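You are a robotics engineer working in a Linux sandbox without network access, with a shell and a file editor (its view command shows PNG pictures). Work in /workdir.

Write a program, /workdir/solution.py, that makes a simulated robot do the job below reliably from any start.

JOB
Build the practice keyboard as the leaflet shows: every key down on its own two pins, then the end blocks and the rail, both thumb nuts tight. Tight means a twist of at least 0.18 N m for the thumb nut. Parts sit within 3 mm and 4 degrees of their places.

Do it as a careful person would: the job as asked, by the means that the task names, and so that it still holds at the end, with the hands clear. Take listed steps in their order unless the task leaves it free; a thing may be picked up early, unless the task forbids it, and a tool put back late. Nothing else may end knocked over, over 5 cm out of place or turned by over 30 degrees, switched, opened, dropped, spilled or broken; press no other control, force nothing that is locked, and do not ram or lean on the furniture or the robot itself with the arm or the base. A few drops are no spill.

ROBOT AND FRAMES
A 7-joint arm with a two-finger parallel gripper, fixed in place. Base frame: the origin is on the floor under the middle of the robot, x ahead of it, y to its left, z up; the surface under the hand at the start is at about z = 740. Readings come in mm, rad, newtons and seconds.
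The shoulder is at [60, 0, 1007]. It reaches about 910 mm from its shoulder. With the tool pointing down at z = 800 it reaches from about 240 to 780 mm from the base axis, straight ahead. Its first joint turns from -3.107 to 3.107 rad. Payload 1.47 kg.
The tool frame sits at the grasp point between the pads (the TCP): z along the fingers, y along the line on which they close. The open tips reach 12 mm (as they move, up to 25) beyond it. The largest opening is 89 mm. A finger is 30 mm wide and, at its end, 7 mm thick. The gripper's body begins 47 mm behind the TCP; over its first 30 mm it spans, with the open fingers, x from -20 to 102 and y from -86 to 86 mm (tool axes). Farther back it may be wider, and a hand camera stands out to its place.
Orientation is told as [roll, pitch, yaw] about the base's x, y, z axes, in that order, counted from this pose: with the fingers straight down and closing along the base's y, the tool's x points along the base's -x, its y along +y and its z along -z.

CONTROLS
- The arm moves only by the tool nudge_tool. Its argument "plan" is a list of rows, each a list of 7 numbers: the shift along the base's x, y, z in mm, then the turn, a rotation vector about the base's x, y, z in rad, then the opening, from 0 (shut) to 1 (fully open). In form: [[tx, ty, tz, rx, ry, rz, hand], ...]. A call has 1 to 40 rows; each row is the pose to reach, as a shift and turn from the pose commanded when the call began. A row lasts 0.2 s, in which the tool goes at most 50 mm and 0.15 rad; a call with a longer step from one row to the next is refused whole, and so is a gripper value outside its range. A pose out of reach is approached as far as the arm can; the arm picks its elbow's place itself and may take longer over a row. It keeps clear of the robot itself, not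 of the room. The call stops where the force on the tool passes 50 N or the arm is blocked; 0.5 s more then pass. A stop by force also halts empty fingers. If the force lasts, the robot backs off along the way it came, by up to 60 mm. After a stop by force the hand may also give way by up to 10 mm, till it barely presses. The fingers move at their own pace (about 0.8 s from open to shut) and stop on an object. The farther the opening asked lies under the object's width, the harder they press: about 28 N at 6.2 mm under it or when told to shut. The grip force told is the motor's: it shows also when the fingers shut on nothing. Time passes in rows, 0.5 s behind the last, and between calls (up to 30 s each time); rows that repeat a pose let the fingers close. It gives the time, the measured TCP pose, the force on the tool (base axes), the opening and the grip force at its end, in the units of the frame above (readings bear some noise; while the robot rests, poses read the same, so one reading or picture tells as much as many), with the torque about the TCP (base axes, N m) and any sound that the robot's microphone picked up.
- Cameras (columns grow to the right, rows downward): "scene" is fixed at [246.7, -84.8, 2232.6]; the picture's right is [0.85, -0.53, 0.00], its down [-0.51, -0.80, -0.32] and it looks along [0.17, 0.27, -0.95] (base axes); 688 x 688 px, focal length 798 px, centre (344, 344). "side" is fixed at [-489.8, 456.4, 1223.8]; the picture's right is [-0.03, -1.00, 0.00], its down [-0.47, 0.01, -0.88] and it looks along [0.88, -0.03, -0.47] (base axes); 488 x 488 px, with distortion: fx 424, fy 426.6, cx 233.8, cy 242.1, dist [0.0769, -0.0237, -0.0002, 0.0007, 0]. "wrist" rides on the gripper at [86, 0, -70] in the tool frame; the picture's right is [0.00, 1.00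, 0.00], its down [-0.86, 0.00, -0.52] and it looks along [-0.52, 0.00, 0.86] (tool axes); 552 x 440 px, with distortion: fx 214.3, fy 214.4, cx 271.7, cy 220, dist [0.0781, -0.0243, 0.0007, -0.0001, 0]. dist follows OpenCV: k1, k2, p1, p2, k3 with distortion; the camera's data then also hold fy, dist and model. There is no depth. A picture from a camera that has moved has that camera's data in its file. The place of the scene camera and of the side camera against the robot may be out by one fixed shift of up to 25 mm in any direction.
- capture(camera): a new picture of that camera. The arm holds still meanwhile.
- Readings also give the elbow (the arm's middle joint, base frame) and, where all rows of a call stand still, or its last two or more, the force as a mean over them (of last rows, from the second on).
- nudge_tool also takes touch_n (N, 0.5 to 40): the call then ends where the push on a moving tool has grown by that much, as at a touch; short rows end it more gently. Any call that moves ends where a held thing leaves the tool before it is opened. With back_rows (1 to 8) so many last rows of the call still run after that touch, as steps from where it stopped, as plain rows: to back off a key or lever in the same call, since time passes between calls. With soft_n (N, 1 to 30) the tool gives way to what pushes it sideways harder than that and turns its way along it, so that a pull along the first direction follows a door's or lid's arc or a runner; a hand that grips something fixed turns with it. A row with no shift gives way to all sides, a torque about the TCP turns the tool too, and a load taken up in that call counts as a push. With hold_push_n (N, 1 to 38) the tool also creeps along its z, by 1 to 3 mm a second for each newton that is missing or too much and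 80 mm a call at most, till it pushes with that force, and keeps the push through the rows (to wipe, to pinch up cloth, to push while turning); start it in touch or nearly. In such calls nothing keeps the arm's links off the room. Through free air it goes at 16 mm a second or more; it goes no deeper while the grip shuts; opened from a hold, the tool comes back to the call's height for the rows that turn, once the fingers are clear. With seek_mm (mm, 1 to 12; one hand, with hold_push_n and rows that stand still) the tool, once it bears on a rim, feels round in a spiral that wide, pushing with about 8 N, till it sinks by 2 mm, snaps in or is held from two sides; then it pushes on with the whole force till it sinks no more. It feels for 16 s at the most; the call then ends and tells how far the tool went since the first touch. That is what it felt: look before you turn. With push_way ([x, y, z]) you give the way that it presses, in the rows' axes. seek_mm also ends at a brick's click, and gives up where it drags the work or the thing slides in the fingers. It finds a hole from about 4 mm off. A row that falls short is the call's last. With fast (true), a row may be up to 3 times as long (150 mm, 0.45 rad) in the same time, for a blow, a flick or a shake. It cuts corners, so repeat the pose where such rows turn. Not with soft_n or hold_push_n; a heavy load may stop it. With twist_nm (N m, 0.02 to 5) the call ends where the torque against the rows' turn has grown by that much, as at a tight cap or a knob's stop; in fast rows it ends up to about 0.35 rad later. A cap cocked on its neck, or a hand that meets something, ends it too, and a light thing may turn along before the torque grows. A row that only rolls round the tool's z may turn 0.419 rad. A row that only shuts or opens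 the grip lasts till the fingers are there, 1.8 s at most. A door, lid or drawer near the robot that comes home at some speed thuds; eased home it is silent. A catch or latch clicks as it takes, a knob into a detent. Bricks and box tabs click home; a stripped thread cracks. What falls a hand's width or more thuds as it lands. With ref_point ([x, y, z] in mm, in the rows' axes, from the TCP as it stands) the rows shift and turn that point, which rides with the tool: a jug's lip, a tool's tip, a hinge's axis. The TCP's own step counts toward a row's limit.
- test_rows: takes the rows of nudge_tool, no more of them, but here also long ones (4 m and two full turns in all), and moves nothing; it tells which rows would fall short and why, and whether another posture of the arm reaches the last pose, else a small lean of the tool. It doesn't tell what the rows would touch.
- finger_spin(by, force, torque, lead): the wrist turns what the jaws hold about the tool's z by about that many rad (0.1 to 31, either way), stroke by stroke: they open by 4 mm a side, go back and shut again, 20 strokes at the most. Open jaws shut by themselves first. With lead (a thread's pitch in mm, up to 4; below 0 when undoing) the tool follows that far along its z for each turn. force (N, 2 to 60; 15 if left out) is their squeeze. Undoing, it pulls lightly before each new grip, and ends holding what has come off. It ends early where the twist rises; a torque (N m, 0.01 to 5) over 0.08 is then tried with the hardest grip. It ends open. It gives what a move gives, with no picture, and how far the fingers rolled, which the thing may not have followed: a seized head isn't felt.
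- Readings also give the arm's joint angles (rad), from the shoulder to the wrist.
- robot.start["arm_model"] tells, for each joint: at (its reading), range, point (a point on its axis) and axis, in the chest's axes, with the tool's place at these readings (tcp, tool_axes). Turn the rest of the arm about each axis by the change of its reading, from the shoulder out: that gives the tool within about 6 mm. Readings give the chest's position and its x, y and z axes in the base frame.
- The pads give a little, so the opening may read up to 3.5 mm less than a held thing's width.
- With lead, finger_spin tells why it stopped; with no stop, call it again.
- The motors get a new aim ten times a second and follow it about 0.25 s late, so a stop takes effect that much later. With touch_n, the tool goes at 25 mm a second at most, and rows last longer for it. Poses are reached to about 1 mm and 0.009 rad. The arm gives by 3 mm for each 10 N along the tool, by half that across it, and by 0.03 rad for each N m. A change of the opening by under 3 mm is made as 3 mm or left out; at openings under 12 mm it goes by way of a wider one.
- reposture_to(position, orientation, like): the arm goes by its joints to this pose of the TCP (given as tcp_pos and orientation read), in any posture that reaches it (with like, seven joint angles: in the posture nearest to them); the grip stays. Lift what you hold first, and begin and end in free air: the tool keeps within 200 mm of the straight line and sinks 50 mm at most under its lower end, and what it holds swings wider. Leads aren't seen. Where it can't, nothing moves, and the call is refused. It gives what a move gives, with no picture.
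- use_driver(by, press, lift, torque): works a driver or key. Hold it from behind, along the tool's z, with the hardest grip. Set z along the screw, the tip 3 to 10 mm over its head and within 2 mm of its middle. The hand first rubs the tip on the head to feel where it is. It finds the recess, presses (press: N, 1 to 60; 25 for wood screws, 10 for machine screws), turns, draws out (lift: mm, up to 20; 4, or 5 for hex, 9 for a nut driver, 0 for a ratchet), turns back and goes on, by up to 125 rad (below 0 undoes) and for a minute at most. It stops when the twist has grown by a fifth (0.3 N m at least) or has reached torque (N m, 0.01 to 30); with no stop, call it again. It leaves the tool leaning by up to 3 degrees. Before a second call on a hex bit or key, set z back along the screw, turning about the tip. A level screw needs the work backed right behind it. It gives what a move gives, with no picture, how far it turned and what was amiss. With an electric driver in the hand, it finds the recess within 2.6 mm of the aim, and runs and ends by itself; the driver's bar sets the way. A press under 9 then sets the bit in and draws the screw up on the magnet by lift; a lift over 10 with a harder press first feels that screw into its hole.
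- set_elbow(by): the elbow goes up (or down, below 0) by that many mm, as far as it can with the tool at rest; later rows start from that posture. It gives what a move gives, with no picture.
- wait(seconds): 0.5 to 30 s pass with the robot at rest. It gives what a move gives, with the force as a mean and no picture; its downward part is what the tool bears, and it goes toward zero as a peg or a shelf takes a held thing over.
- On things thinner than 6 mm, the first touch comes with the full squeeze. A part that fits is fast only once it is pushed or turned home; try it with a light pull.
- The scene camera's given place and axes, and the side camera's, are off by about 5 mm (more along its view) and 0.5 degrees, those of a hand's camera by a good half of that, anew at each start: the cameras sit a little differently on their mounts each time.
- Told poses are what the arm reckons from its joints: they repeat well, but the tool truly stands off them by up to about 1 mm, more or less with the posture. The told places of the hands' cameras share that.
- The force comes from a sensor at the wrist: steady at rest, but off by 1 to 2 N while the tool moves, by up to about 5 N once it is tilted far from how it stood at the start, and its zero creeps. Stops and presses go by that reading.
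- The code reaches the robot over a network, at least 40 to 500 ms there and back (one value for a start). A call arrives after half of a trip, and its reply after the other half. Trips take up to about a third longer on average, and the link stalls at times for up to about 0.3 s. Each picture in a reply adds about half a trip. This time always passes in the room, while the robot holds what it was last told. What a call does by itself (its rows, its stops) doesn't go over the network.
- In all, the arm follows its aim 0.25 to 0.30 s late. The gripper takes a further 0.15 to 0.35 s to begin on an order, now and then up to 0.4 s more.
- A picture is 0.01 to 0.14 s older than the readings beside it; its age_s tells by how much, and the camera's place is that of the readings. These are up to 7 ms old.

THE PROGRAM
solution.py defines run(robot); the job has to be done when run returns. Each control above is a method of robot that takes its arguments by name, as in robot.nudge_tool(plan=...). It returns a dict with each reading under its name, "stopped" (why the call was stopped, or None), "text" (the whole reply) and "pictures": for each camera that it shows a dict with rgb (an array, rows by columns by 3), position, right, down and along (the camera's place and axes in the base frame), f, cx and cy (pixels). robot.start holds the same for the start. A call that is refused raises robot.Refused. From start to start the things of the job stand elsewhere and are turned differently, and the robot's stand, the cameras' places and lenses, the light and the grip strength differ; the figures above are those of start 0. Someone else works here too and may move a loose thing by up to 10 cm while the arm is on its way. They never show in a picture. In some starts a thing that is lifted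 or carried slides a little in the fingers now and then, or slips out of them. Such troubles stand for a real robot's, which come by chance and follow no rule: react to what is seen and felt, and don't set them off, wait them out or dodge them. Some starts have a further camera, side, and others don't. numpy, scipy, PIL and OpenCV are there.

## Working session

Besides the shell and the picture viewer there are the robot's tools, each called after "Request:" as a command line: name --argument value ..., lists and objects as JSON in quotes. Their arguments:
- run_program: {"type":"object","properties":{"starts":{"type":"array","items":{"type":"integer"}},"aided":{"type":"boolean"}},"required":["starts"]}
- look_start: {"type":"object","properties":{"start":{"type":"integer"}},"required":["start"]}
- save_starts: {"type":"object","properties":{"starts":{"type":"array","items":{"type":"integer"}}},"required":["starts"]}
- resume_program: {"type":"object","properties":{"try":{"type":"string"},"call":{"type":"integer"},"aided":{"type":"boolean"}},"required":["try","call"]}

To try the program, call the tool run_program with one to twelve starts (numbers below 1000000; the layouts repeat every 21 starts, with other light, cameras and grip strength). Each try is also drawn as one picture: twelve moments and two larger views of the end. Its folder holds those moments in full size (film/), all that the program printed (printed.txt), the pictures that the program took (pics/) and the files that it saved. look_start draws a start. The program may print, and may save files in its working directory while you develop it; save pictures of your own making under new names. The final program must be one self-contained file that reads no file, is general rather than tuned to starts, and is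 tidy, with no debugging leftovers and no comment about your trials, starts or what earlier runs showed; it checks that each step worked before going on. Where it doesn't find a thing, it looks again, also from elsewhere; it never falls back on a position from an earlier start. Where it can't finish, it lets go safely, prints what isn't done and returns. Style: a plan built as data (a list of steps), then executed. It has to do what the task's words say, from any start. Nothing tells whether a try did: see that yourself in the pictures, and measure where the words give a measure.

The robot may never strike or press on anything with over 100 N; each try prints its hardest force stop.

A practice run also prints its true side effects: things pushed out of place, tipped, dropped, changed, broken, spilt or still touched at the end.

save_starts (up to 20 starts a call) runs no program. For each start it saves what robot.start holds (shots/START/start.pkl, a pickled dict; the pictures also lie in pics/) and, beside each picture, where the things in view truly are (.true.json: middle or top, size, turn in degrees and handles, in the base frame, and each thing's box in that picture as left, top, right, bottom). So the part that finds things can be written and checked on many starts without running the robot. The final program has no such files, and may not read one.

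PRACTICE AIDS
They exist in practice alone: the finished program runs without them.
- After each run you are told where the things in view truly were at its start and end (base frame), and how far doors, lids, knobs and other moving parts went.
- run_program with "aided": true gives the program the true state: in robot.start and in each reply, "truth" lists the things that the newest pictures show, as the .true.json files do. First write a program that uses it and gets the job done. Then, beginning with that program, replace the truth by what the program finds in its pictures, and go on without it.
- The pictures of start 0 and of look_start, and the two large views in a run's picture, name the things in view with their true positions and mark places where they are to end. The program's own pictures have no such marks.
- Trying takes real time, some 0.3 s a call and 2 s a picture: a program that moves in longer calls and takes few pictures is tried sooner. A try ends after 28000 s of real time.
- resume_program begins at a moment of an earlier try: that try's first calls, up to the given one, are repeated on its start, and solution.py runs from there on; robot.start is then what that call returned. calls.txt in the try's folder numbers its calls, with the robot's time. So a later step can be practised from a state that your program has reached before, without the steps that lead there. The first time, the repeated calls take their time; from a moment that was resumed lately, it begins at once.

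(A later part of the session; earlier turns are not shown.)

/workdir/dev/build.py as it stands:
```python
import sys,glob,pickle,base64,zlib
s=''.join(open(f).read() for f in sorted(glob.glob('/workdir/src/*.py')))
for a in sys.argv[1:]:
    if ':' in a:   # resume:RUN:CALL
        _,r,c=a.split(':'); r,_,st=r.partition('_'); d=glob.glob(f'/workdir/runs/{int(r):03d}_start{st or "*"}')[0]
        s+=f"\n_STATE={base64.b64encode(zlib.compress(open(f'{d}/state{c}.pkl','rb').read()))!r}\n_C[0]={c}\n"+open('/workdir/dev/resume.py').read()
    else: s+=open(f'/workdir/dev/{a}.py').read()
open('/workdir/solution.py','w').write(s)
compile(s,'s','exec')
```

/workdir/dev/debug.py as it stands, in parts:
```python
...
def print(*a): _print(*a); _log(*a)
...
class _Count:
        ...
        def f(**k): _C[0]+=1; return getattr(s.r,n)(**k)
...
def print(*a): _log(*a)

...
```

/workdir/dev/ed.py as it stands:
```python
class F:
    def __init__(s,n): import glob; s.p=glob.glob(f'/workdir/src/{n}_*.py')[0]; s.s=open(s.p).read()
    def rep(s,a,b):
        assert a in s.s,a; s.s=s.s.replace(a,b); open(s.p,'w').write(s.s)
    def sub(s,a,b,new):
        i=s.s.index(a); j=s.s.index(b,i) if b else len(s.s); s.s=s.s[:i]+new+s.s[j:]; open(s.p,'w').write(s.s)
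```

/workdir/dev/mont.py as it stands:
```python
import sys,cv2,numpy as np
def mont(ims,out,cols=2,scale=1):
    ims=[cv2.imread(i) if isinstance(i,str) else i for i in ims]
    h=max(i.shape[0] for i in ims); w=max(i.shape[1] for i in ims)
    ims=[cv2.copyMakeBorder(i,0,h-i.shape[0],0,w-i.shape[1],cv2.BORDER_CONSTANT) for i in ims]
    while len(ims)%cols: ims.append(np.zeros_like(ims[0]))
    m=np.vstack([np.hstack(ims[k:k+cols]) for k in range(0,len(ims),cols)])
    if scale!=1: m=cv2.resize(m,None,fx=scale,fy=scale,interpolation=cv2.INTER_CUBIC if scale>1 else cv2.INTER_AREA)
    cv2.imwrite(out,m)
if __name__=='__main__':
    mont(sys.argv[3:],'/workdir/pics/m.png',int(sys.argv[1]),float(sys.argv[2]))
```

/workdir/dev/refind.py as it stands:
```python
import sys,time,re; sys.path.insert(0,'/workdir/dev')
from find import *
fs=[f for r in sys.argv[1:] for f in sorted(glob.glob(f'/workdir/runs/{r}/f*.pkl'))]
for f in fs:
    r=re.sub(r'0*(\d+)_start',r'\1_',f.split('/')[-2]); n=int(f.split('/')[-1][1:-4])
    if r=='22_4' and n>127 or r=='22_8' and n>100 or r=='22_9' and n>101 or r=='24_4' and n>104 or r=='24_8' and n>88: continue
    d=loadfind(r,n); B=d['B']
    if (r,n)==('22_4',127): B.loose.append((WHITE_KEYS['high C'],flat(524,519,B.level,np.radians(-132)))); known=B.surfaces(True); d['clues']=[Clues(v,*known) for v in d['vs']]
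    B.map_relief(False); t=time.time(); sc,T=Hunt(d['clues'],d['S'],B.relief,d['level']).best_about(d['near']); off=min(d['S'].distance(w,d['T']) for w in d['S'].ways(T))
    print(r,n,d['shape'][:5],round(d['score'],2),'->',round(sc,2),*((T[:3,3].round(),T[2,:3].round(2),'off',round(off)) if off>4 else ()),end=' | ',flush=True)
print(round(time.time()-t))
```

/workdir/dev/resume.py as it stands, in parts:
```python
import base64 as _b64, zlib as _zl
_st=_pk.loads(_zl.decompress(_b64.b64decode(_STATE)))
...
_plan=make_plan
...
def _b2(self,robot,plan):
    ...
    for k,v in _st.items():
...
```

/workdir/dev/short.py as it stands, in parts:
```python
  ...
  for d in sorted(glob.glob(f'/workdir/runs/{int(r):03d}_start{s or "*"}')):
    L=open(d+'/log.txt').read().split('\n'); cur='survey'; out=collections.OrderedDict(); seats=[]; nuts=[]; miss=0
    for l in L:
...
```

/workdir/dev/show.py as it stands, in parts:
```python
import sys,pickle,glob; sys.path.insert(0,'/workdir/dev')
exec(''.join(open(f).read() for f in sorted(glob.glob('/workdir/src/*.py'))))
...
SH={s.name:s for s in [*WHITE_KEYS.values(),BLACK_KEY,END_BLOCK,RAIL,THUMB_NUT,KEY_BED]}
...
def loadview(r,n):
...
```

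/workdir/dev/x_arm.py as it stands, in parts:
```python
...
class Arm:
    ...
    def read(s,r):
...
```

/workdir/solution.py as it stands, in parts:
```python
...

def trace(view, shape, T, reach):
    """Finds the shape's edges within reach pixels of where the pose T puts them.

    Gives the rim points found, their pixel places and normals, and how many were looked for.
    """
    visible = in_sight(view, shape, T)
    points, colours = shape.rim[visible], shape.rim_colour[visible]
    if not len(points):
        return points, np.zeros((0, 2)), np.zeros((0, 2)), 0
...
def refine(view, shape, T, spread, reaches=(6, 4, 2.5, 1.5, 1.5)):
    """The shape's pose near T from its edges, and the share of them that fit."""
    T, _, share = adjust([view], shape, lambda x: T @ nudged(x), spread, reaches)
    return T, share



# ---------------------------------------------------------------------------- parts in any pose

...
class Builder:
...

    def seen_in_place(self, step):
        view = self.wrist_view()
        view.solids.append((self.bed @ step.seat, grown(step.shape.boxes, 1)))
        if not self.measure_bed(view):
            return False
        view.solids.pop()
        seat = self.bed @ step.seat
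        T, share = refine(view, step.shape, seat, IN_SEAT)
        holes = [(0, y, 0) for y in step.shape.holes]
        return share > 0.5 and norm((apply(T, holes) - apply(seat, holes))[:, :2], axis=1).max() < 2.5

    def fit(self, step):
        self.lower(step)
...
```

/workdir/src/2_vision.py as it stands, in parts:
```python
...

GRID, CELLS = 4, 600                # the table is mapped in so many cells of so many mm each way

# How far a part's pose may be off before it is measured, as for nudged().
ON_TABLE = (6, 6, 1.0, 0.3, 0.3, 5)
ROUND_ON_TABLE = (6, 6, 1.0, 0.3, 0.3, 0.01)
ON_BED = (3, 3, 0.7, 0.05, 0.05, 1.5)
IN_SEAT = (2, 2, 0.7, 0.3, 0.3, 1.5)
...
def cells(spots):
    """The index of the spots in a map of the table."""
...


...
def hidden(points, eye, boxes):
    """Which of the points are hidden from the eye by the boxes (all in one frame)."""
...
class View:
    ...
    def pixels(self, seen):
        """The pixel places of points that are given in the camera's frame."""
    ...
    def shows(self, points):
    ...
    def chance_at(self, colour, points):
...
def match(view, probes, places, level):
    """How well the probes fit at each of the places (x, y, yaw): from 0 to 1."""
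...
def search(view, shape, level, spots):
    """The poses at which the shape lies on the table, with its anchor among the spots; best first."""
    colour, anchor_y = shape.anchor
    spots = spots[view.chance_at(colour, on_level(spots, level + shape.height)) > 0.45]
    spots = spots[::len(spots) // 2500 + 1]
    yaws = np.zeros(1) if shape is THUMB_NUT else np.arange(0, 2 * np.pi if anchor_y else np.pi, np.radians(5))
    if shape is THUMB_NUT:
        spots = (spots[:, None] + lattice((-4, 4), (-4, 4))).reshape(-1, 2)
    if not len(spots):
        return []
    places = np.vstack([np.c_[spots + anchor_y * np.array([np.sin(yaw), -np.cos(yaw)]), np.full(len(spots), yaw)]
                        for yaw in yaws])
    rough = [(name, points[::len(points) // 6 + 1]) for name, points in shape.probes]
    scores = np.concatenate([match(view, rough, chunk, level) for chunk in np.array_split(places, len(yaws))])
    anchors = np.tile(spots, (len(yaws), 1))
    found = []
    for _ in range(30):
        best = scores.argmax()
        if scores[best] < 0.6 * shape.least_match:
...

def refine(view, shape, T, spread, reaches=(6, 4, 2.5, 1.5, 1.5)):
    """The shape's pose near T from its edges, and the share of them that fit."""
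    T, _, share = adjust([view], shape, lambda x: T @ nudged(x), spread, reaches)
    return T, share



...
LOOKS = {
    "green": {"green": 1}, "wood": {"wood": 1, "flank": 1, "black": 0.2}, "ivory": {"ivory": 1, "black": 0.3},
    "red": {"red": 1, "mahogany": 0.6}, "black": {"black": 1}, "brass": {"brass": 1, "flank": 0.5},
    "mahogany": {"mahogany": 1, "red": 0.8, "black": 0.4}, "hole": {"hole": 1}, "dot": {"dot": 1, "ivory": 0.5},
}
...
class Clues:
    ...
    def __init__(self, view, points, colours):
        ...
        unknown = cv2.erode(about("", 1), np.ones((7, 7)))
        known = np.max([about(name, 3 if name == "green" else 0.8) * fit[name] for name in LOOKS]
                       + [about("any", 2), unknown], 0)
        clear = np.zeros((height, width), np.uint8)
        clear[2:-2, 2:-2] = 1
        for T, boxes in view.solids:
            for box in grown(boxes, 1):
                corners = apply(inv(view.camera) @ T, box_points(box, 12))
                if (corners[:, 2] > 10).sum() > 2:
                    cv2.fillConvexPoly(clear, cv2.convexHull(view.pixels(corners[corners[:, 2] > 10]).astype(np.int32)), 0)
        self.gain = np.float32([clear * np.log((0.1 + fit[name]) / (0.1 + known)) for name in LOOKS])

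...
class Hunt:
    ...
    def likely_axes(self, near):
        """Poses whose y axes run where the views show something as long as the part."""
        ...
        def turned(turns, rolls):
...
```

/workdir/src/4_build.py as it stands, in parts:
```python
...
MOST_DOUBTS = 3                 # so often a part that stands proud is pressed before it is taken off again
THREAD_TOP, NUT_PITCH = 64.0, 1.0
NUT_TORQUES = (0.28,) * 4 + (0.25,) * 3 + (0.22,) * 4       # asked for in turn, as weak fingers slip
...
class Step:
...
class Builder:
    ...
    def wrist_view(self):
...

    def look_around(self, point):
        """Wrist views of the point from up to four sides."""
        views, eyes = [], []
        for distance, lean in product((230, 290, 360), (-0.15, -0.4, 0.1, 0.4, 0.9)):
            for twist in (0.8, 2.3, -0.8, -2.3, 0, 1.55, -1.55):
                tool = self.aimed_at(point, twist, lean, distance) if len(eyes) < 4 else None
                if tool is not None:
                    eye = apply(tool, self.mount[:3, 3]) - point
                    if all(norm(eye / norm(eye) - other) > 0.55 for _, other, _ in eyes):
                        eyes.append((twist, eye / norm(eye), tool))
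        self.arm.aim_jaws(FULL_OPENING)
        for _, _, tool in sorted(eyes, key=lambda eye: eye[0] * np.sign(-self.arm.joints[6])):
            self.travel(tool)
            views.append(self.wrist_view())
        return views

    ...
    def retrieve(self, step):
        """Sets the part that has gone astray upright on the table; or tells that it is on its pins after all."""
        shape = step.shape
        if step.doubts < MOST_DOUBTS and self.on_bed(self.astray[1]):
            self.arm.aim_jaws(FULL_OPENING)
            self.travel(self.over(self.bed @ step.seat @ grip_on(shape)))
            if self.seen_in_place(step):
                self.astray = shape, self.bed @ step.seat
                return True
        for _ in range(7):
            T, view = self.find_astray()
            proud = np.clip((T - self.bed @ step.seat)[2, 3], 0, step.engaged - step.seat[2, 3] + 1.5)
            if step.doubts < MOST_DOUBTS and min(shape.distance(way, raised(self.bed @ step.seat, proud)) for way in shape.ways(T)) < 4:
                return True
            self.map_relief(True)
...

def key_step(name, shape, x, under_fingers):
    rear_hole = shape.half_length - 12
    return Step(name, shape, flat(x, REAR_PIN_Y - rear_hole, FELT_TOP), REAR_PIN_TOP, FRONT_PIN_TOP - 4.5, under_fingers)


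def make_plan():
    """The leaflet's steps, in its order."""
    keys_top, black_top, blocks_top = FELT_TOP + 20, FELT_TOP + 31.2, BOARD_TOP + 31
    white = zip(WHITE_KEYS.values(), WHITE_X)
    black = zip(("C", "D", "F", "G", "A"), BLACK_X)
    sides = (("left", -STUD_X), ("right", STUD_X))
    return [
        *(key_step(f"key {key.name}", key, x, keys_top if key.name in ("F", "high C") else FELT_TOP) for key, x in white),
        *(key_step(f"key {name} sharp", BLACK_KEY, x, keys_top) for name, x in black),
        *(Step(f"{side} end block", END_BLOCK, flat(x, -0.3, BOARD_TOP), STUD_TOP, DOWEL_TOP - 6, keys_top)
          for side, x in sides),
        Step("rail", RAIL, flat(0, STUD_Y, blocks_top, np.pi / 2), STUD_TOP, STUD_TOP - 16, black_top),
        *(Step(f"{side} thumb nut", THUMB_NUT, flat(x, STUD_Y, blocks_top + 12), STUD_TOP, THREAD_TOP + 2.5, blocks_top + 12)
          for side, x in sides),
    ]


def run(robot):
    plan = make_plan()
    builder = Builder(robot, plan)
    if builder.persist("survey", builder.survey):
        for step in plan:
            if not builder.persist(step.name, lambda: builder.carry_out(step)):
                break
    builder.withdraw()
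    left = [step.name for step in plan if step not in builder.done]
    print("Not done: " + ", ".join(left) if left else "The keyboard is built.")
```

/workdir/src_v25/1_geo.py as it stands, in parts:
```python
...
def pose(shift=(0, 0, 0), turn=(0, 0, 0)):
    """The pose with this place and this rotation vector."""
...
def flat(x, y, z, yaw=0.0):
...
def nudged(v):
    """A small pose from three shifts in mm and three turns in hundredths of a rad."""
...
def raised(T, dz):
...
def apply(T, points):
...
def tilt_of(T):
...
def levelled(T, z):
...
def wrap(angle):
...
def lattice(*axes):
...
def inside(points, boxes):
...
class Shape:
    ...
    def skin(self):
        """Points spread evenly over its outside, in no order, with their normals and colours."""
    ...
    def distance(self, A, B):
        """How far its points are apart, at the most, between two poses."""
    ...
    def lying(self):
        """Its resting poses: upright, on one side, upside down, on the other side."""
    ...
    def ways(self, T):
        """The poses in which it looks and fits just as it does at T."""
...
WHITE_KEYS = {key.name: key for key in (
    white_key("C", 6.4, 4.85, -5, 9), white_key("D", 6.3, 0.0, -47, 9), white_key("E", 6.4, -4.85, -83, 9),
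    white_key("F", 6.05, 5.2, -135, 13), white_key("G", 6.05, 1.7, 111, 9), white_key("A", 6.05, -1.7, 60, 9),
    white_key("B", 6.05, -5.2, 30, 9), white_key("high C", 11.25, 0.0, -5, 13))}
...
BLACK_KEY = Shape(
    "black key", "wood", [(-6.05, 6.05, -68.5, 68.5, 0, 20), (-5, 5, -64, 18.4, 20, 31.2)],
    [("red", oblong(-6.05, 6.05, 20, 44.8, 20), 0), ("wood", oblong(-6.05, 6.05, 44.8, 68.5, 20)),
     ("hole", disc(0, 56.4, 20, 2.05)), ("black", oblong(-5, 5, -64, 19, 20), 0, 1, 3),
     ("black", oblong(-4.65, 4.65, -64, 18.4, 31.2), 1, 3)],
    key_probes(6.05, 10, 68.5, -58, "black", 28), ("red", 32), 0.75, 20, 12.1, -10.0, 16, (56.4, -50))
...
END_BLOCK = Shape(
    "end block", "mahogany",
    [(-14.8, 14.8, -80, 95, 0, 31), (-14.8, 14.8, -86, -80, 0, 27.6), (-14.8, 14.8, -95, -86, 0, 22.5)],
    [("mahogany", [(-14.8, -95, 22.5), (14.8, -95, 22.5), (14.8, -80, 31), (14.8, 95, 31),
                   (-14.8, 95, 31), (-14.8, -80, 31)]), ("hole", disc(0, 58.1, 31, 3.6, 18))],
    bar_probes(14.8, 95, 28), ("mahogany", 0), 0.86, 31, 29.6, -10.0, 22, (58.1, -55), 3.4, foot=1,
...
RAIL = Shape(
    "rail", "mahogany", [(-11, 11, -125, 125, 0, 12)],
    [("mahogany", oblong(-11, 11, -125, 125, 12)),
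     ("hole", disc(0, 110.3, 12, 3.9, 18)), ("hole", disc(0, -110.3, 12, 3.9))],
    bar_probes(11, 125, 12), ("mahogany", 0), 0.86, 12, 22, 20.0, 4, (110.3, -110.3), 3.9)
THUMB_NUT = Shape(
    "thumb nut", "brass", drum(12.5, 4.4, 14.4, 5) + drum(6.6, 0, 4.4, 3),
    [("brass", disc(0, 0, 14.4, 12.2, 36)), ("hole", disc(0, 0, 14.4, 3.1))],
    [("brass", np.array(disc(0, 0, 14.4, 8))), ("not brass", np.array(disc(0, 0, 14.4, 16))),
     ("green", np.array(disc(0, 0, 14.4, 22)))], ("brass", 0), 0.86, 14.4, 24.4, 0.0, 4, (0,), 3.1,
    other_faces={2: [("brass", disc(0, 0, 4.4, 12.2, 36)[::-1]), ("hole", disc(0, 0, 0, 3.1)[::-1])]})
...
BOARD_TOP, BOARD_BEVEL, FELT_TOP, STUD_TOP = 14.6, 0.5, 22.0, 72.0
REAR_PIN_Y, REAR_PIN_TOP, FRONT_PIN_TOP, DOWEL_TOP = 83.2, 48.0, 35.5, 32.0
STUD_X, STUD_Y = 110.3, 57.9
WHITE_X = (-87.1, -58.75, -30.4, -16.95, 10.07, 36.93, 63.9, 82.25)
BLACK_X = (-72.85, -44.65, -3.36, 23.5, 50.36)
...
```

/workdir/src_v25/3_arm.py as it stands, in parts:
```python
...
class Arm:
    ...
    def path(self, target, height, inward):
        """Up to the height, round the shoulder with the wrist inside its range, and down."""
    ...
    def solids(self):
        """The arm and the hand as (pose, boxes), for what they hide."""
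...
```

```bash
cd /workdir; cat > /tmp/s1.py <<'E'
import sys,re,collections; sys.path.insert(0,'/workdir/dev')
from show import *
res=collections.defaultdict(list)
for d in sorted(glob.glob('/workdir/runs/02[135]_*')):
    r=re.sub(r'0*(\d+)_start',r'\1_',d.split('/')[-1]); L=open(d+'/log.txt').read().split('\n')
    for i,l in enumerate(L):
        m=re.match(r' *view (\d+) seen_in_place',l)
        if not m: continue
        v=loadview(r,m[1]); fs=[f for f in v.fits if f[0]=='seen_in_place']
        if not fs: continue
        _,name,T,share=fs[-1]; S=SH[name]
        nxt=next((x for x in L[i+1:] if x.startswith('   seat') or 'look_around' in x),'look')
        ok=nxt.startswith('   seat') and abs(float(nxt.split()[-1]))<2.6
        P,N,C=S.skin; top=(N[:,2]>0.9)&(P[:,2]>=S.height-0.1); P,C=P[top][:400],C[top][:400]
        v.solids=v.solids[:1]; vis=v.shows(apply(T,P))&~hidden(P+(0,0,.2),apply(inv(T),v.camera[:3,3]),S.boxes)
        fit=np.zeros(len(P))
        for c in set(C): fit[C==c]=sum(w*v.chance_at(k,apply(T,P[C==c])) for k,w in LOOKS[c].items())
        res[(name if not S.dot else 'white',ok)].append((round(float(fit[vis].mean()),2),round(float(share),2),r+'/'+m[1]))
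for k in sorted(res):
    a=sorted(res[k]); print(k,len(a),a[:4] if k[1] else [x for x in a[::-1] if x[1]>0.4][:7])
E
python3 /tmp/s1.py
```

```text
('black key', False) 12 [(0.35, 0.57, '25_14/109'), (0.3, 0.59, '25_14/149'), (0.3, 0.57, '25_4/191'), (0.28, 0.58, '25_8/160'), (0.26, 0.53, '25_8/190'), (0.24, 0.42, '25_4/140'), (0.23, 0.43, '25_8/120')]
('black key', True) 60 [(0.57, 0.89, '23_20/86'), (0.58, 0.88, '23_20/79'), (0.59, 0.69, '23_14/115'), (0.59, 0.87, '23_20/114')]
('end block', False) 3 [(0.12, 0.46, '25_4/259'), (0.01, 0.47, '25_4/230')]
('end block', True) 24 [(0.9, 0.64, '25_14/250'), (0.9, 0.67, '23_20/127'), (0.9, 0.72, '23_15/142'), (0.91, 0.68, '23_19/125')]
('rail', False) 3 [(0.8, 0.59, '25_14/288'), (0.8, 0.54, '25_8/273'), (0.79, 0.52, '25_4/282')]
('rail', True) 12 [(0.97, 0.67, '23_11/131'), (0.97, 0.75, '21_13/191'), (0.97, 0.77, '25_8/295'), (0.97, 0.79, '25_14/310')]
('thumb nut', False) 8 [(0.01, 0.46, '25_4/337'), (0.0, 0.42, '25_4/332')]
('thumb nut', True) 24 [(0.08, 1.0, '23_10/153'), (0.08, 1.0, '25_8/351'), (0.13, 1.0, '23_10/146'), (0.32, 1.0, '23_15/176')]
('white', False) 5 [(0.2, 0.44, '25_8/77'), (0.11, 0.54, '25_4/66')]
('white', True) 96 [(0.73, 0.96, '21_1/28'), (0.76, 0.94, '23_15/51'), (0.76, 0.97, '21_1/58'), (0.77, 0.94, '21_1/35')]
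```

```bash
cd /workdir && sed -i 's/fit\[C==c\]=sum(w\*v.chance_at(k,apply(T,P\[C==c\])) for k,w in LOOKS\[c\].items())/fit[C==c]=v.chance_at(c,apply(T,P[C==c]))/; s/a=sorted(res\[k\])/a=sorted(res[k],key=lambda x:x[0]+x[1])/; s/\[:7\]/[:3]/; s/a\[:4\]/a[:3]/' /tmp/s1.py && python3 /tmp/s1.py
```

```text
('black key', False) 12 [(0.22, 0.57, '25_14/109'), (0.16, 0.59, '25_14/149'), (0.13, 0.58, '25_8/160')]
('black key', True) 60 [(0.55, 0.69, '23_14/115'), (0.64, 0.71, '25_14/189'), (0.56, 0.79, '25_14/222')]
('end block', False) 3 [(0.12, 0.46, '25_4/259'), (0.01, 0.47, '25_4/230')]
('end block', True) 24 [(0.93, 0.54, '21_6/177'), (0.88, 0.64, '25_14/250'), (0.92, 0.61, '23_15/155')]
('rail', False) 3 [(0.32, 0.59, '25_14/288'), (0.32, 0.54, '25_8/273'), (0.31, 0.52, '25_4/282')]
('rail', True) 12 [(0.95, 0.67, '23_11/131'), (0.96, 0.75, '21_13/191'), (0.96, 0.77, '25_8/295')]
('thumb nut', False) 8 [(0.01, 0.46, '25_4/337'), (0.0, 0.42, '25_4/332')]
('thumb nut', True) 24 [(0.08, 1.0, '23_10/153'), (0.08, 1.0, '25_8/351'), (0.13, 1.0, '23_10/146')]
('white', False) 5 [(0.06, 0.54, '25_4/66'), (0.1, 0.44, '25_8/77')]
('white', True) 96 [(0.69, 0.96, '21_1/28'), (0.72, 0.94, '23_15/51'), (0.73, 0.94, '21_1/35')]
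```

```bash
cd /workdir && python3 - <<'E'
import sys; sys.path.insert(0,'dev')
from ed import F
v=F(2); f=F(4)
v.rep('''def trace(view, shape, T, reach):''','''def top_match(view, shape, T):
    """The share of the shape's top that shows in its own colours with the shape at T."""
    points, normals, colours = shape.skin
    eye = apply(inv(T), view.camera[:3, 3])
    top = (normals[:, 2] > 0) & (points[:, 2] >= shape.height) & view.shows(apply(T, points))
    top &= ~hidden(points, eye, shape.boxes)
    fitting = sum(view.chance_at(colour, apply(T, points[top & (colours == colour)])).sum() for colour in set(colours[top]))
    return fitting / max(top.sum(), 1)


def trace(view, shape, T, reach):''')
v.rep("    return T, share\n\n\n\n#","    return T, share\n\n\n#")
f.rep('''        holes = [(0, y, 0) for y in step.shape.holes]
        return share > 0.5 and norm((apply(T, holes) - apply(seat, holes))[:, :2], axis=1).max() < 2.5
''','''        holes = [(0, y, 0) for y in step.shape.holes]
        miss = norm((apply(T, holes) - apply(seat, holes))[:, :2], axis=1).max()
        return miss < 2.5 and share > (0.45 if top_match(view, step.shape, T) > 0.42 else 0.8)
''')
f.rep('''    def seen_in_place(self, step):
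''','''    def seen_in_place(self, step):
        """Whether the wrist camera shows the step's part in its seat."""
''')
E
sed -i 's/round(float(fit\[vis\].mean()),2)/round(float(top_match(v,S,T)),2)/' /tmp/s1.py; python3 /tmp/s1.py; python3 dev/build.py; awk 'length>120{print FILENAME":"FNR": "length}' src/*.py | tr '\n' ' '; python3 -m pyflakes solution.py 2>&1 | head; python3 - <<'E'
import re,collections
s=open('/workdir/solution.py').read(); c=collections.Counter(re.findall(r'[A-Za-z_]\w*',s)); 
names=set(re.findall(r'def (\w+)',s))|set(re.findall(r'\b[A-Z][A-Z_]{2,}\b',s))|set(re.findall(r'self\.(\w+)',s))|{'chain','islice','product','field','cache','Delaunay'}
print([n for n in names if c[n]<2])
E
```

```text
('black key', False) 12 [(0.22, 0.57, '25_14/109'), (0.16, 0.59, '25_14/149'), (0.13, 0.58, '25_8/160')]
('black key', True) 60 [(0.55, 0.69, '23_14/115'), (0.65, 0.71, '25_14/189'), (0.57, 0.79, '25_14/222')]
('end block', False) 3 [(0.12, 0.46, '25_4/259'), (0.01, 0.47, '25_4/230')]
('end block', True) 24 [(0.94, 0.54, '21_6/177'), (0.93, 0.61, '23_15/155'), (0.9, 0.64, '25_14/250')]
('rail', False) 3 [(0.35, 0.59, '25_14/288'), (0.35, 0.54, '25_8/273'), (0.35, 0.52, '25_4/282')]
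('rail', True) 12 [(0.94, 0.67, '23_11/131'), (0.95, 0.75, '21_13/191'), (0.95, 0.77, '25_8/295')]
('thumb nut', False) 8 [(0.01, 0.46, '25_4/337'), (0.0, 0.42, '25_4/332')]
('thumb nut', True) 24 [(0.08, 1.0, '23_10/153'), (0.08, 1.0, '25_8/351'), (0.13, 1.0, '23_10/146')]
('white', False) 5 [(0.07, 0.54, '25_4/66'), (0.1, 0.44, '25_8/77')]
('white', True) 96 [(0.7, 0.96, '21_1/28'), (0.7, 0.97, '21_1/58'), (0.73, 0.94, '23_15/51')]
src/1_geo.py:93: 124 src/1_geo.py:159: 124 src/2_vision.py:208: 121 src/2_vision.py:268: 124 src/2_vision.py:354: 124 src/2_vision.py:389: 123 src/2_vision.py:488: 124 src/2_vision.py:491: 123 src/2_vision.py:510: 122 src/4_build.py:31: 123 src/4_build.py:156: 121 src/4_build.py:382: 121 src/4_build.py:521: 123 src/4_build.py:544: 125 src/4_build.py:607: 127 src/4_build.py:641: 121 src/4_build.py:781: 136 src/4_build.py:989: 121 src/4_build.py:999: 122 src/4_build.py:1004: 125 
python3.13: No module named pyflakes
['CC_STAT_AREA', 'ZXY', '__post_init__', 'MORPH_OPEN', 'INTER_LINEAR']
```

```bash
cd /workdir && awk 'length>120{print FILENAME":"FNR":"$0}' src/*.py
```

```text
src/1_geo.py:93:    return np.any([((points > box[0::2]) & (points < box[1::2])).all(1) for box in boxes] + [points[:, 0] > np.inf], axis=0)
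src/1_geo.py:159:            points.append(face[~inside(face + 0.2 * normal, self.boxes) & ~inside(face - 0.2 * normal, self.boxes[:index])])
src/2_vision.py:208:        guesses.append((abs(wrap(np.arctan2(blue, red) - np.radians(hue))) - 2.5 * share, key, levelled(place, T[2, 3])))
src/2_vision.py:268:    fitting = sum(view.chance_at(colour, apply(T, points[top & (colours == colour)])).sum() for colour in set(colours[top]))
src/2_vision.py:354:HUNT_STAGES = ((3, 250, 12, (1, 1)), (2, 700, 2, (2, 8)), (3, 500, 8, (1, 1)), (1.5, 1000, 3, (1, 1)), (1, 4000, 1, (1, 1)))
src/2_vision.py:389:                    cv2.fillConvexPoly(clear, cv2.convexHull(view.pixels(corners[corners[:, 2] > 10]).astype(np.int32)), 0)
src/2_vision.py:488:            return [flat(0, 0, 0, 2 * np.pi * turn / turns) @ pose(turn=(0, 2 * np.pi * roll / rolls, 0)) @ inv(self.middle)
src/2_vision.py:491:        guesses = [axis @ way for axis in self.likely_axes(near) for way in turned(4 if self.shape is THUMB_NUT else 2, 4)]
src/2_vision.py:510:                           lambda v: place @ nudged(v) @ shape.lying[k], (4, 4, 0.3, 0.1, 0.1, 3), (6, 4, 2.5, 1.5, 1.5)))
src/4_build.py:31:    lean, y, beyond = (np.radians(62), 0, 1) if shape is THUMB_NUT else (np.pi / 4, -shape.foot * shape.half_length / 2, 0)
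src/4_build.py:156:        for swing, radius in ((0.75, 380), (-0.75, 380), (0, 330), (0.75, 600), (-0.75, 600), (0.35, 480), (-0.35, 480)):
src/4_build.py:382:            strength = cv2.GaussianBlur(np.maximum(strength, 0), (0, 0), shape.half_length / GRID / 3)[cells(self.table)]
src/4_build.py:521:        if any(norm((tool - other)[:3, 3]) < 12 and abs(tool[:3, 1] @ other[:3, 1]) > 0.95 for other in self.failed_grips):
src/4_build.py:544:        ways = [(abs(self.kinematics.polar(way @ tool)[3]), way) for way in shape.ways(T) if tilt_of(way @ inv(rest)) < 0.05]
src/4_build.py:607:                        for twist, lean in ((0, 0.55), (0, 0.8), (0, 1.0), (0, 1.2), (2.7, 0), (-2.7, 0), (1.6, 0), (-1.6, 0)))
src/4_build.py:641:            seen, share = refine(self.wrist_view(), shape, grip.part, ROUND_ON_TABLE if shape is THUMB_NUT else ON_TABLE)
src/4_build.py:781:            if step.doubts < MOST_DOUBTS and min(shape.distance(way, raised(self.bed @ step.seat, proud)) for way in shape.ways(T)) < 4:
src/4_build.py:989:    return Step(name, shape, flat(x, REAR_PIN_Y - rear_hole, FELT_TOP), REAR_PIN_TOP, FRONT_PIN_TOP - 4.5, under_fingers)
src/4_build.py:999:        *(key_step(f"key {key.name}", key, x, keys_top if key.name in ("F", "high C") else FELT_TOP) for key, x in white),
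src/4_build.py:1004:        *(Step(f"{side} thumb nut", THUMB_NUT, flat(x, STUD_Y, blocks_top + 12), STUD_TOP, THREAD_TOP + 2.5, blocks_top + 12)
```

```bash
cd /workdir && python3 - <<'E'
import sys; sys.path.insert(0,'dev')
from ed import F
g=F(1); v=F(2); f=F(4)
g.rep("""    return np.any([((points > box[0::2]) & (points < box[1::2])).all(1) for box in boxes] + [points[:, 0] > np.inf], axis=0)
""","""    bounds = np.reshape(boxes, (-1, 1, 3, 2))
    return ((points > bounds[..., 0]) & (points < bounds[..., 1])).all(2).any(0)
""")
g.rep("""            points.append(face[~inside(face + 0.2 * normal, self.boxes) & ~inside(face - 0.2 * normal, self.boxes[:index])])
""","""            covered = inside(face + 0.2 * normal, self.boxes) | inside(face - 0.2 * normal, self.boxes[:index])
            points.append(face[~covered])
""")
v.rep("""        guesses.append((abs(wrap(np.arctan2(blue, red) - np.radians(hue))) - 2.5 * share, key, levelled(place, T[2, 3])))
""","""        misfit = abs(wrap(np.arctan2(blue, red) - np.radians(hue))) - 2.5 * share
        guesses.append((misfit, key, levelled(place, T[2, 3])))
""")
v.rep("""    fitting = sum(view.chance_at(colour, apply(T, points[top & (colours == colour)])).sum() for colour in set(colours[top]))
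    return fitting / max(top.sum(), 1)
""","""    points, colours = apply(T, points[top]), colours[top]
    return sum(view.chance_at(colour, points[colours == colour]).sum() for colour in set(colours)) / max(len(points), 1)
""")
v.rep("(3, 500, 8, (1, 1)), (1.5,","(3, 500, 8, (1, 1)),\n               (1.5,")
v.rep("""                if (corners[:, 2] > 10).sum() > 2:
                    cv2.fillConvexPoly(clear, cv2.convexHull(view.pixels(corners[corners[:, 2] > 10]).astype(np.int32)), 0)
""","""                ahead = corners[corners[:, 2] > 10]
                if len(ahead) > 2:
                    cv2.fillConvexPoly(clear, cv2.convexHull(view.pixels(ahead).astype(np.int32)), 0)
""")
v.rep("""            return [flat(0, 0, 0, 2 * np.pi * turn / turns) @ pose(turn=(0, 2 * np.pi * roll / rolls, 0)) @ inv(self.middle)
                    for turn, roll in product(range(turns), range(rolls))]
""","""            return [flat(0, 0, 0, turn) @ pose(turn=(0, roll, 0)) @ inv(self.middle)
                    for turn, roll in 2 * np.pi * lattice(range(turns), range(rolls)) / (turns, rolls)]
""")
v.rep("""        guesses = [axis @ way for axis in self.likely_axes(near) for way in turned(4 if self.shape is THUMB_NUT else 2, 4)]
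""","""        turns = 4 if self.shape is THUMB_NUT else 2
        guesses = [axis @ way for axis in self.likely_axes(near) for way in turned(turns, 4)]
""")
v.rep("""lambda v: place @ nudged(v) @ shape.lying[k], (4, 4, 0.3, 0.1, 0.1, 3), (6, 4, 2.5, 1.5, 1.5)))""","""lambda v: place @ nudged(v) @ shape.lying[k], LYING, REACHES))""")
v.rep("def refine(view, shape, T, spread, reaches=(6, 4, 2.5, 1.5, 1.5)):","def refine(view, shape, T, spread, reaches=REACHES):")
v.rep("""ON_BED = (""","""LYING = (4, 4, 0.3, 0.1, 0.1, 3)
ON_BED = (""")
v.rep("""GRID, CELLS = 4, 600                # the table is mapped in so many cells of so many mm each way
""","""CELLS, GRID = 600, 4                # the table is mapped in so many cells of so many mm each way
REACHES = (6, 4, 2.5, 1.5, 1.5)     # within so many pixels an edge is looked for, round by round
""")
f.rep("""    lean, y, beyond = (np.radians(62), 0, 1) if shape is THUMB_NUT else (np.pi / 4, -shape.foot * shape.half_length / 2, 0)
""","""    if shape is THUMB_NUT:
        lean, y, beyond = np.radians(62), 0, 1
    else:
        lean, y, beyond = np.pi / 4, -shape.foot * shape.half_length / 2, 0
""")
f.rep("""        for swing, radius in ((0.75, 380), (-0.75, 380), (0, 330), (0.75, 600), (-0.75, 600), (0.35, 480), (-0.35, 480)):
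""","""        for swing, radius in LOOKOUTS:
""")
f.rep("""THREAD_TOP, NUT_PITCH =""","""LOOKOUTS = ((0.75, 380), (-0.75, 380), (0, 330), (0.75, 600), (-0.75, 600), (0.35, 480), (-0.35, 480))
FAR_LOOKS = ((0, 0.55), (0, 0.8), (0, 1.0), (0, 1.2), (2.7, 0), (-2.7, 0), (1.6, 0), (-1.6, 0))     # twists, leans
THREAD_TOP, NUT_PITCH =""")
f.rep("""            strength = cv2.GaussianBlur(np.maximum(strength, 0), (0, 0), shape.half_length / GRID / 3)[cells(self.table)]
""","""            blur = shape.half_length / GRID / 3
            strength = cv2.GaussianBlur(np.maximum(strength, 0), (0, 0), blur)[cells(self.table)]
""")
f.rep("""        if any(norm((tool - other)[:3, 3]) < 12 and abs(tool[:3, 1] @ other[:3, 1]) > 0.95 for other in self.failed_grips):
""","""        if any(norm((tool - T)[:3, 3]) < 12 and abs(tool[:3, 1] @ T[:3, 1]) > 0.95 for T in self.failed_grips):
""")
f.rep("for way in shape.ways(T) if tilt_of(way @ inv(rest)) < 0.05]","for way in shape.ways(T)\n                if tilt_of(way @ inv(rest)) < 0.05]")
f.rep("for twist, lean in ((0, 0.55), (0, 0.8), (0, 1.0), (0, 1.2), (2.7, 0), (-2.7, 0), (1.6, 0), (-1.6, 0)))","for twist, lean in FAR_LOOKS)")
f.rep("""            seen, share = refine(self.wrist_view(), shape, grip.part, ROUND_ON_TABLE if shape is THUMB_NUT else ON_TABLE)
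""","""            spread = ROUND_ON_TABLE if shape is THUMB_NUT else ON_TABLE
            seen, share = refine(self.wrist_view(), shape, grip.part, spread)
""")
f.rep("""            if step.doubts < MOST_DOUBTS and min(shape.distance(way, raised(self.bed @ step.seat, proud)) for way in shape.ways(T)) < 4:
""","""            on_pins = raised(self.bed @ step.seat, proud)
            if step.doubts < MOST_DOUBTS and min(shape.distance(way, on_pins) for way in shape.ways(T)) < 4:
""")
f.sub("def key_step(","def run(robot)",'''def key_step(name, shape, x, under_fingers):
    seat = flat(x, REAR_PIN_Y - (shape.half_length - 12), FELT_TOP)
    return Step(f"key {name}", shape, seat, REAR_PIN_TOP, FRONT_PIN_TOP - 4.5, under_fingers)


def make_plan():
    """The leaflet's steps, in its order."""
    keys_top, black_top, blocks_top = FELT_TOP + 20, FELT_TOP + 31.2, BOARD_TOP + END_BLOCK.height
    rail_top = blocks_top + RAIL.height
    white = zip(WHITE_KEYS.values(), WHITE_X)
    black = zip(("C", "D", "F", "G", "A"), BLACK_X)
    sides = (("left", -STUD_X), ("right", STUD_X))
    return [
        *(key_step(key.name, key, x, keys_top if key.name in ("F", "high C") else FELT_TOP) for key, x in white),
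        *(key_step(f"{name} sharp", BLACK_KEY, x, keys_top) for name, x in black),
        *(Step(f"{side} end block", END_BLOCK, flat(x, -0.3, BOARD_TOP), STUD_TOP, DOWEL_TOP - 6, keys_top)
          for side, x in sides),
        Step("rail", RAIL, flat(0, STUD_Y, blocks_top, np.pi / 2), STUD_TOP, STUD_TOP - 16, black_top),
        *(Step(f"{side} thumb nut", THUMB_NUT, flat(x, STUD_Y, rail_top), STUD_TOP, THREAD_TOP + 2.5, rail_top)
          for side, x in sides),
    ]


''')
E
awk 'length>120{print FILENAME":"FNR}' src/*.py; python3 - <<'E'
import glob,numpy as np
def load(d):
    g={'__name__':'__main__'}; exec(''.join(open(f).read() for f in sorted(glob.glob(f'/workdir/{d}/*.py'))),g); return g
a,b=load('src'),load('src_v25')
print(all(np.array_equal(a[k].skin[0],b[k].skin[0]) for k in('BLACK_KEY','END_BLOCK','THUMB_NUT','KEY_BED')), all(x.name==y.name and np.allclose(x.seat,y.seat) and (x.pin_top,x.engaged,x.under_fingers)==(y.pin_top,y.engaged,y.under_fingers) for x,y in zip(a['make_plan'](),b['make_plan']())))
E
python3 dev/refind.py '024_start4'; python3 dev/build.py debug; rm -rf src_v26; cp -r src src_v26
```

```text
True True
24_4 71 high  0.89 -> 0.9 [528. 550. 739.] [ 0. -0.  1.] off 5 | 24_4 75 high  1.41 -> 1.42 | 24_4 99 black 0.66 -> 0.65 | 24_4 104 black 0.66 -> 0.65 | 18
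```

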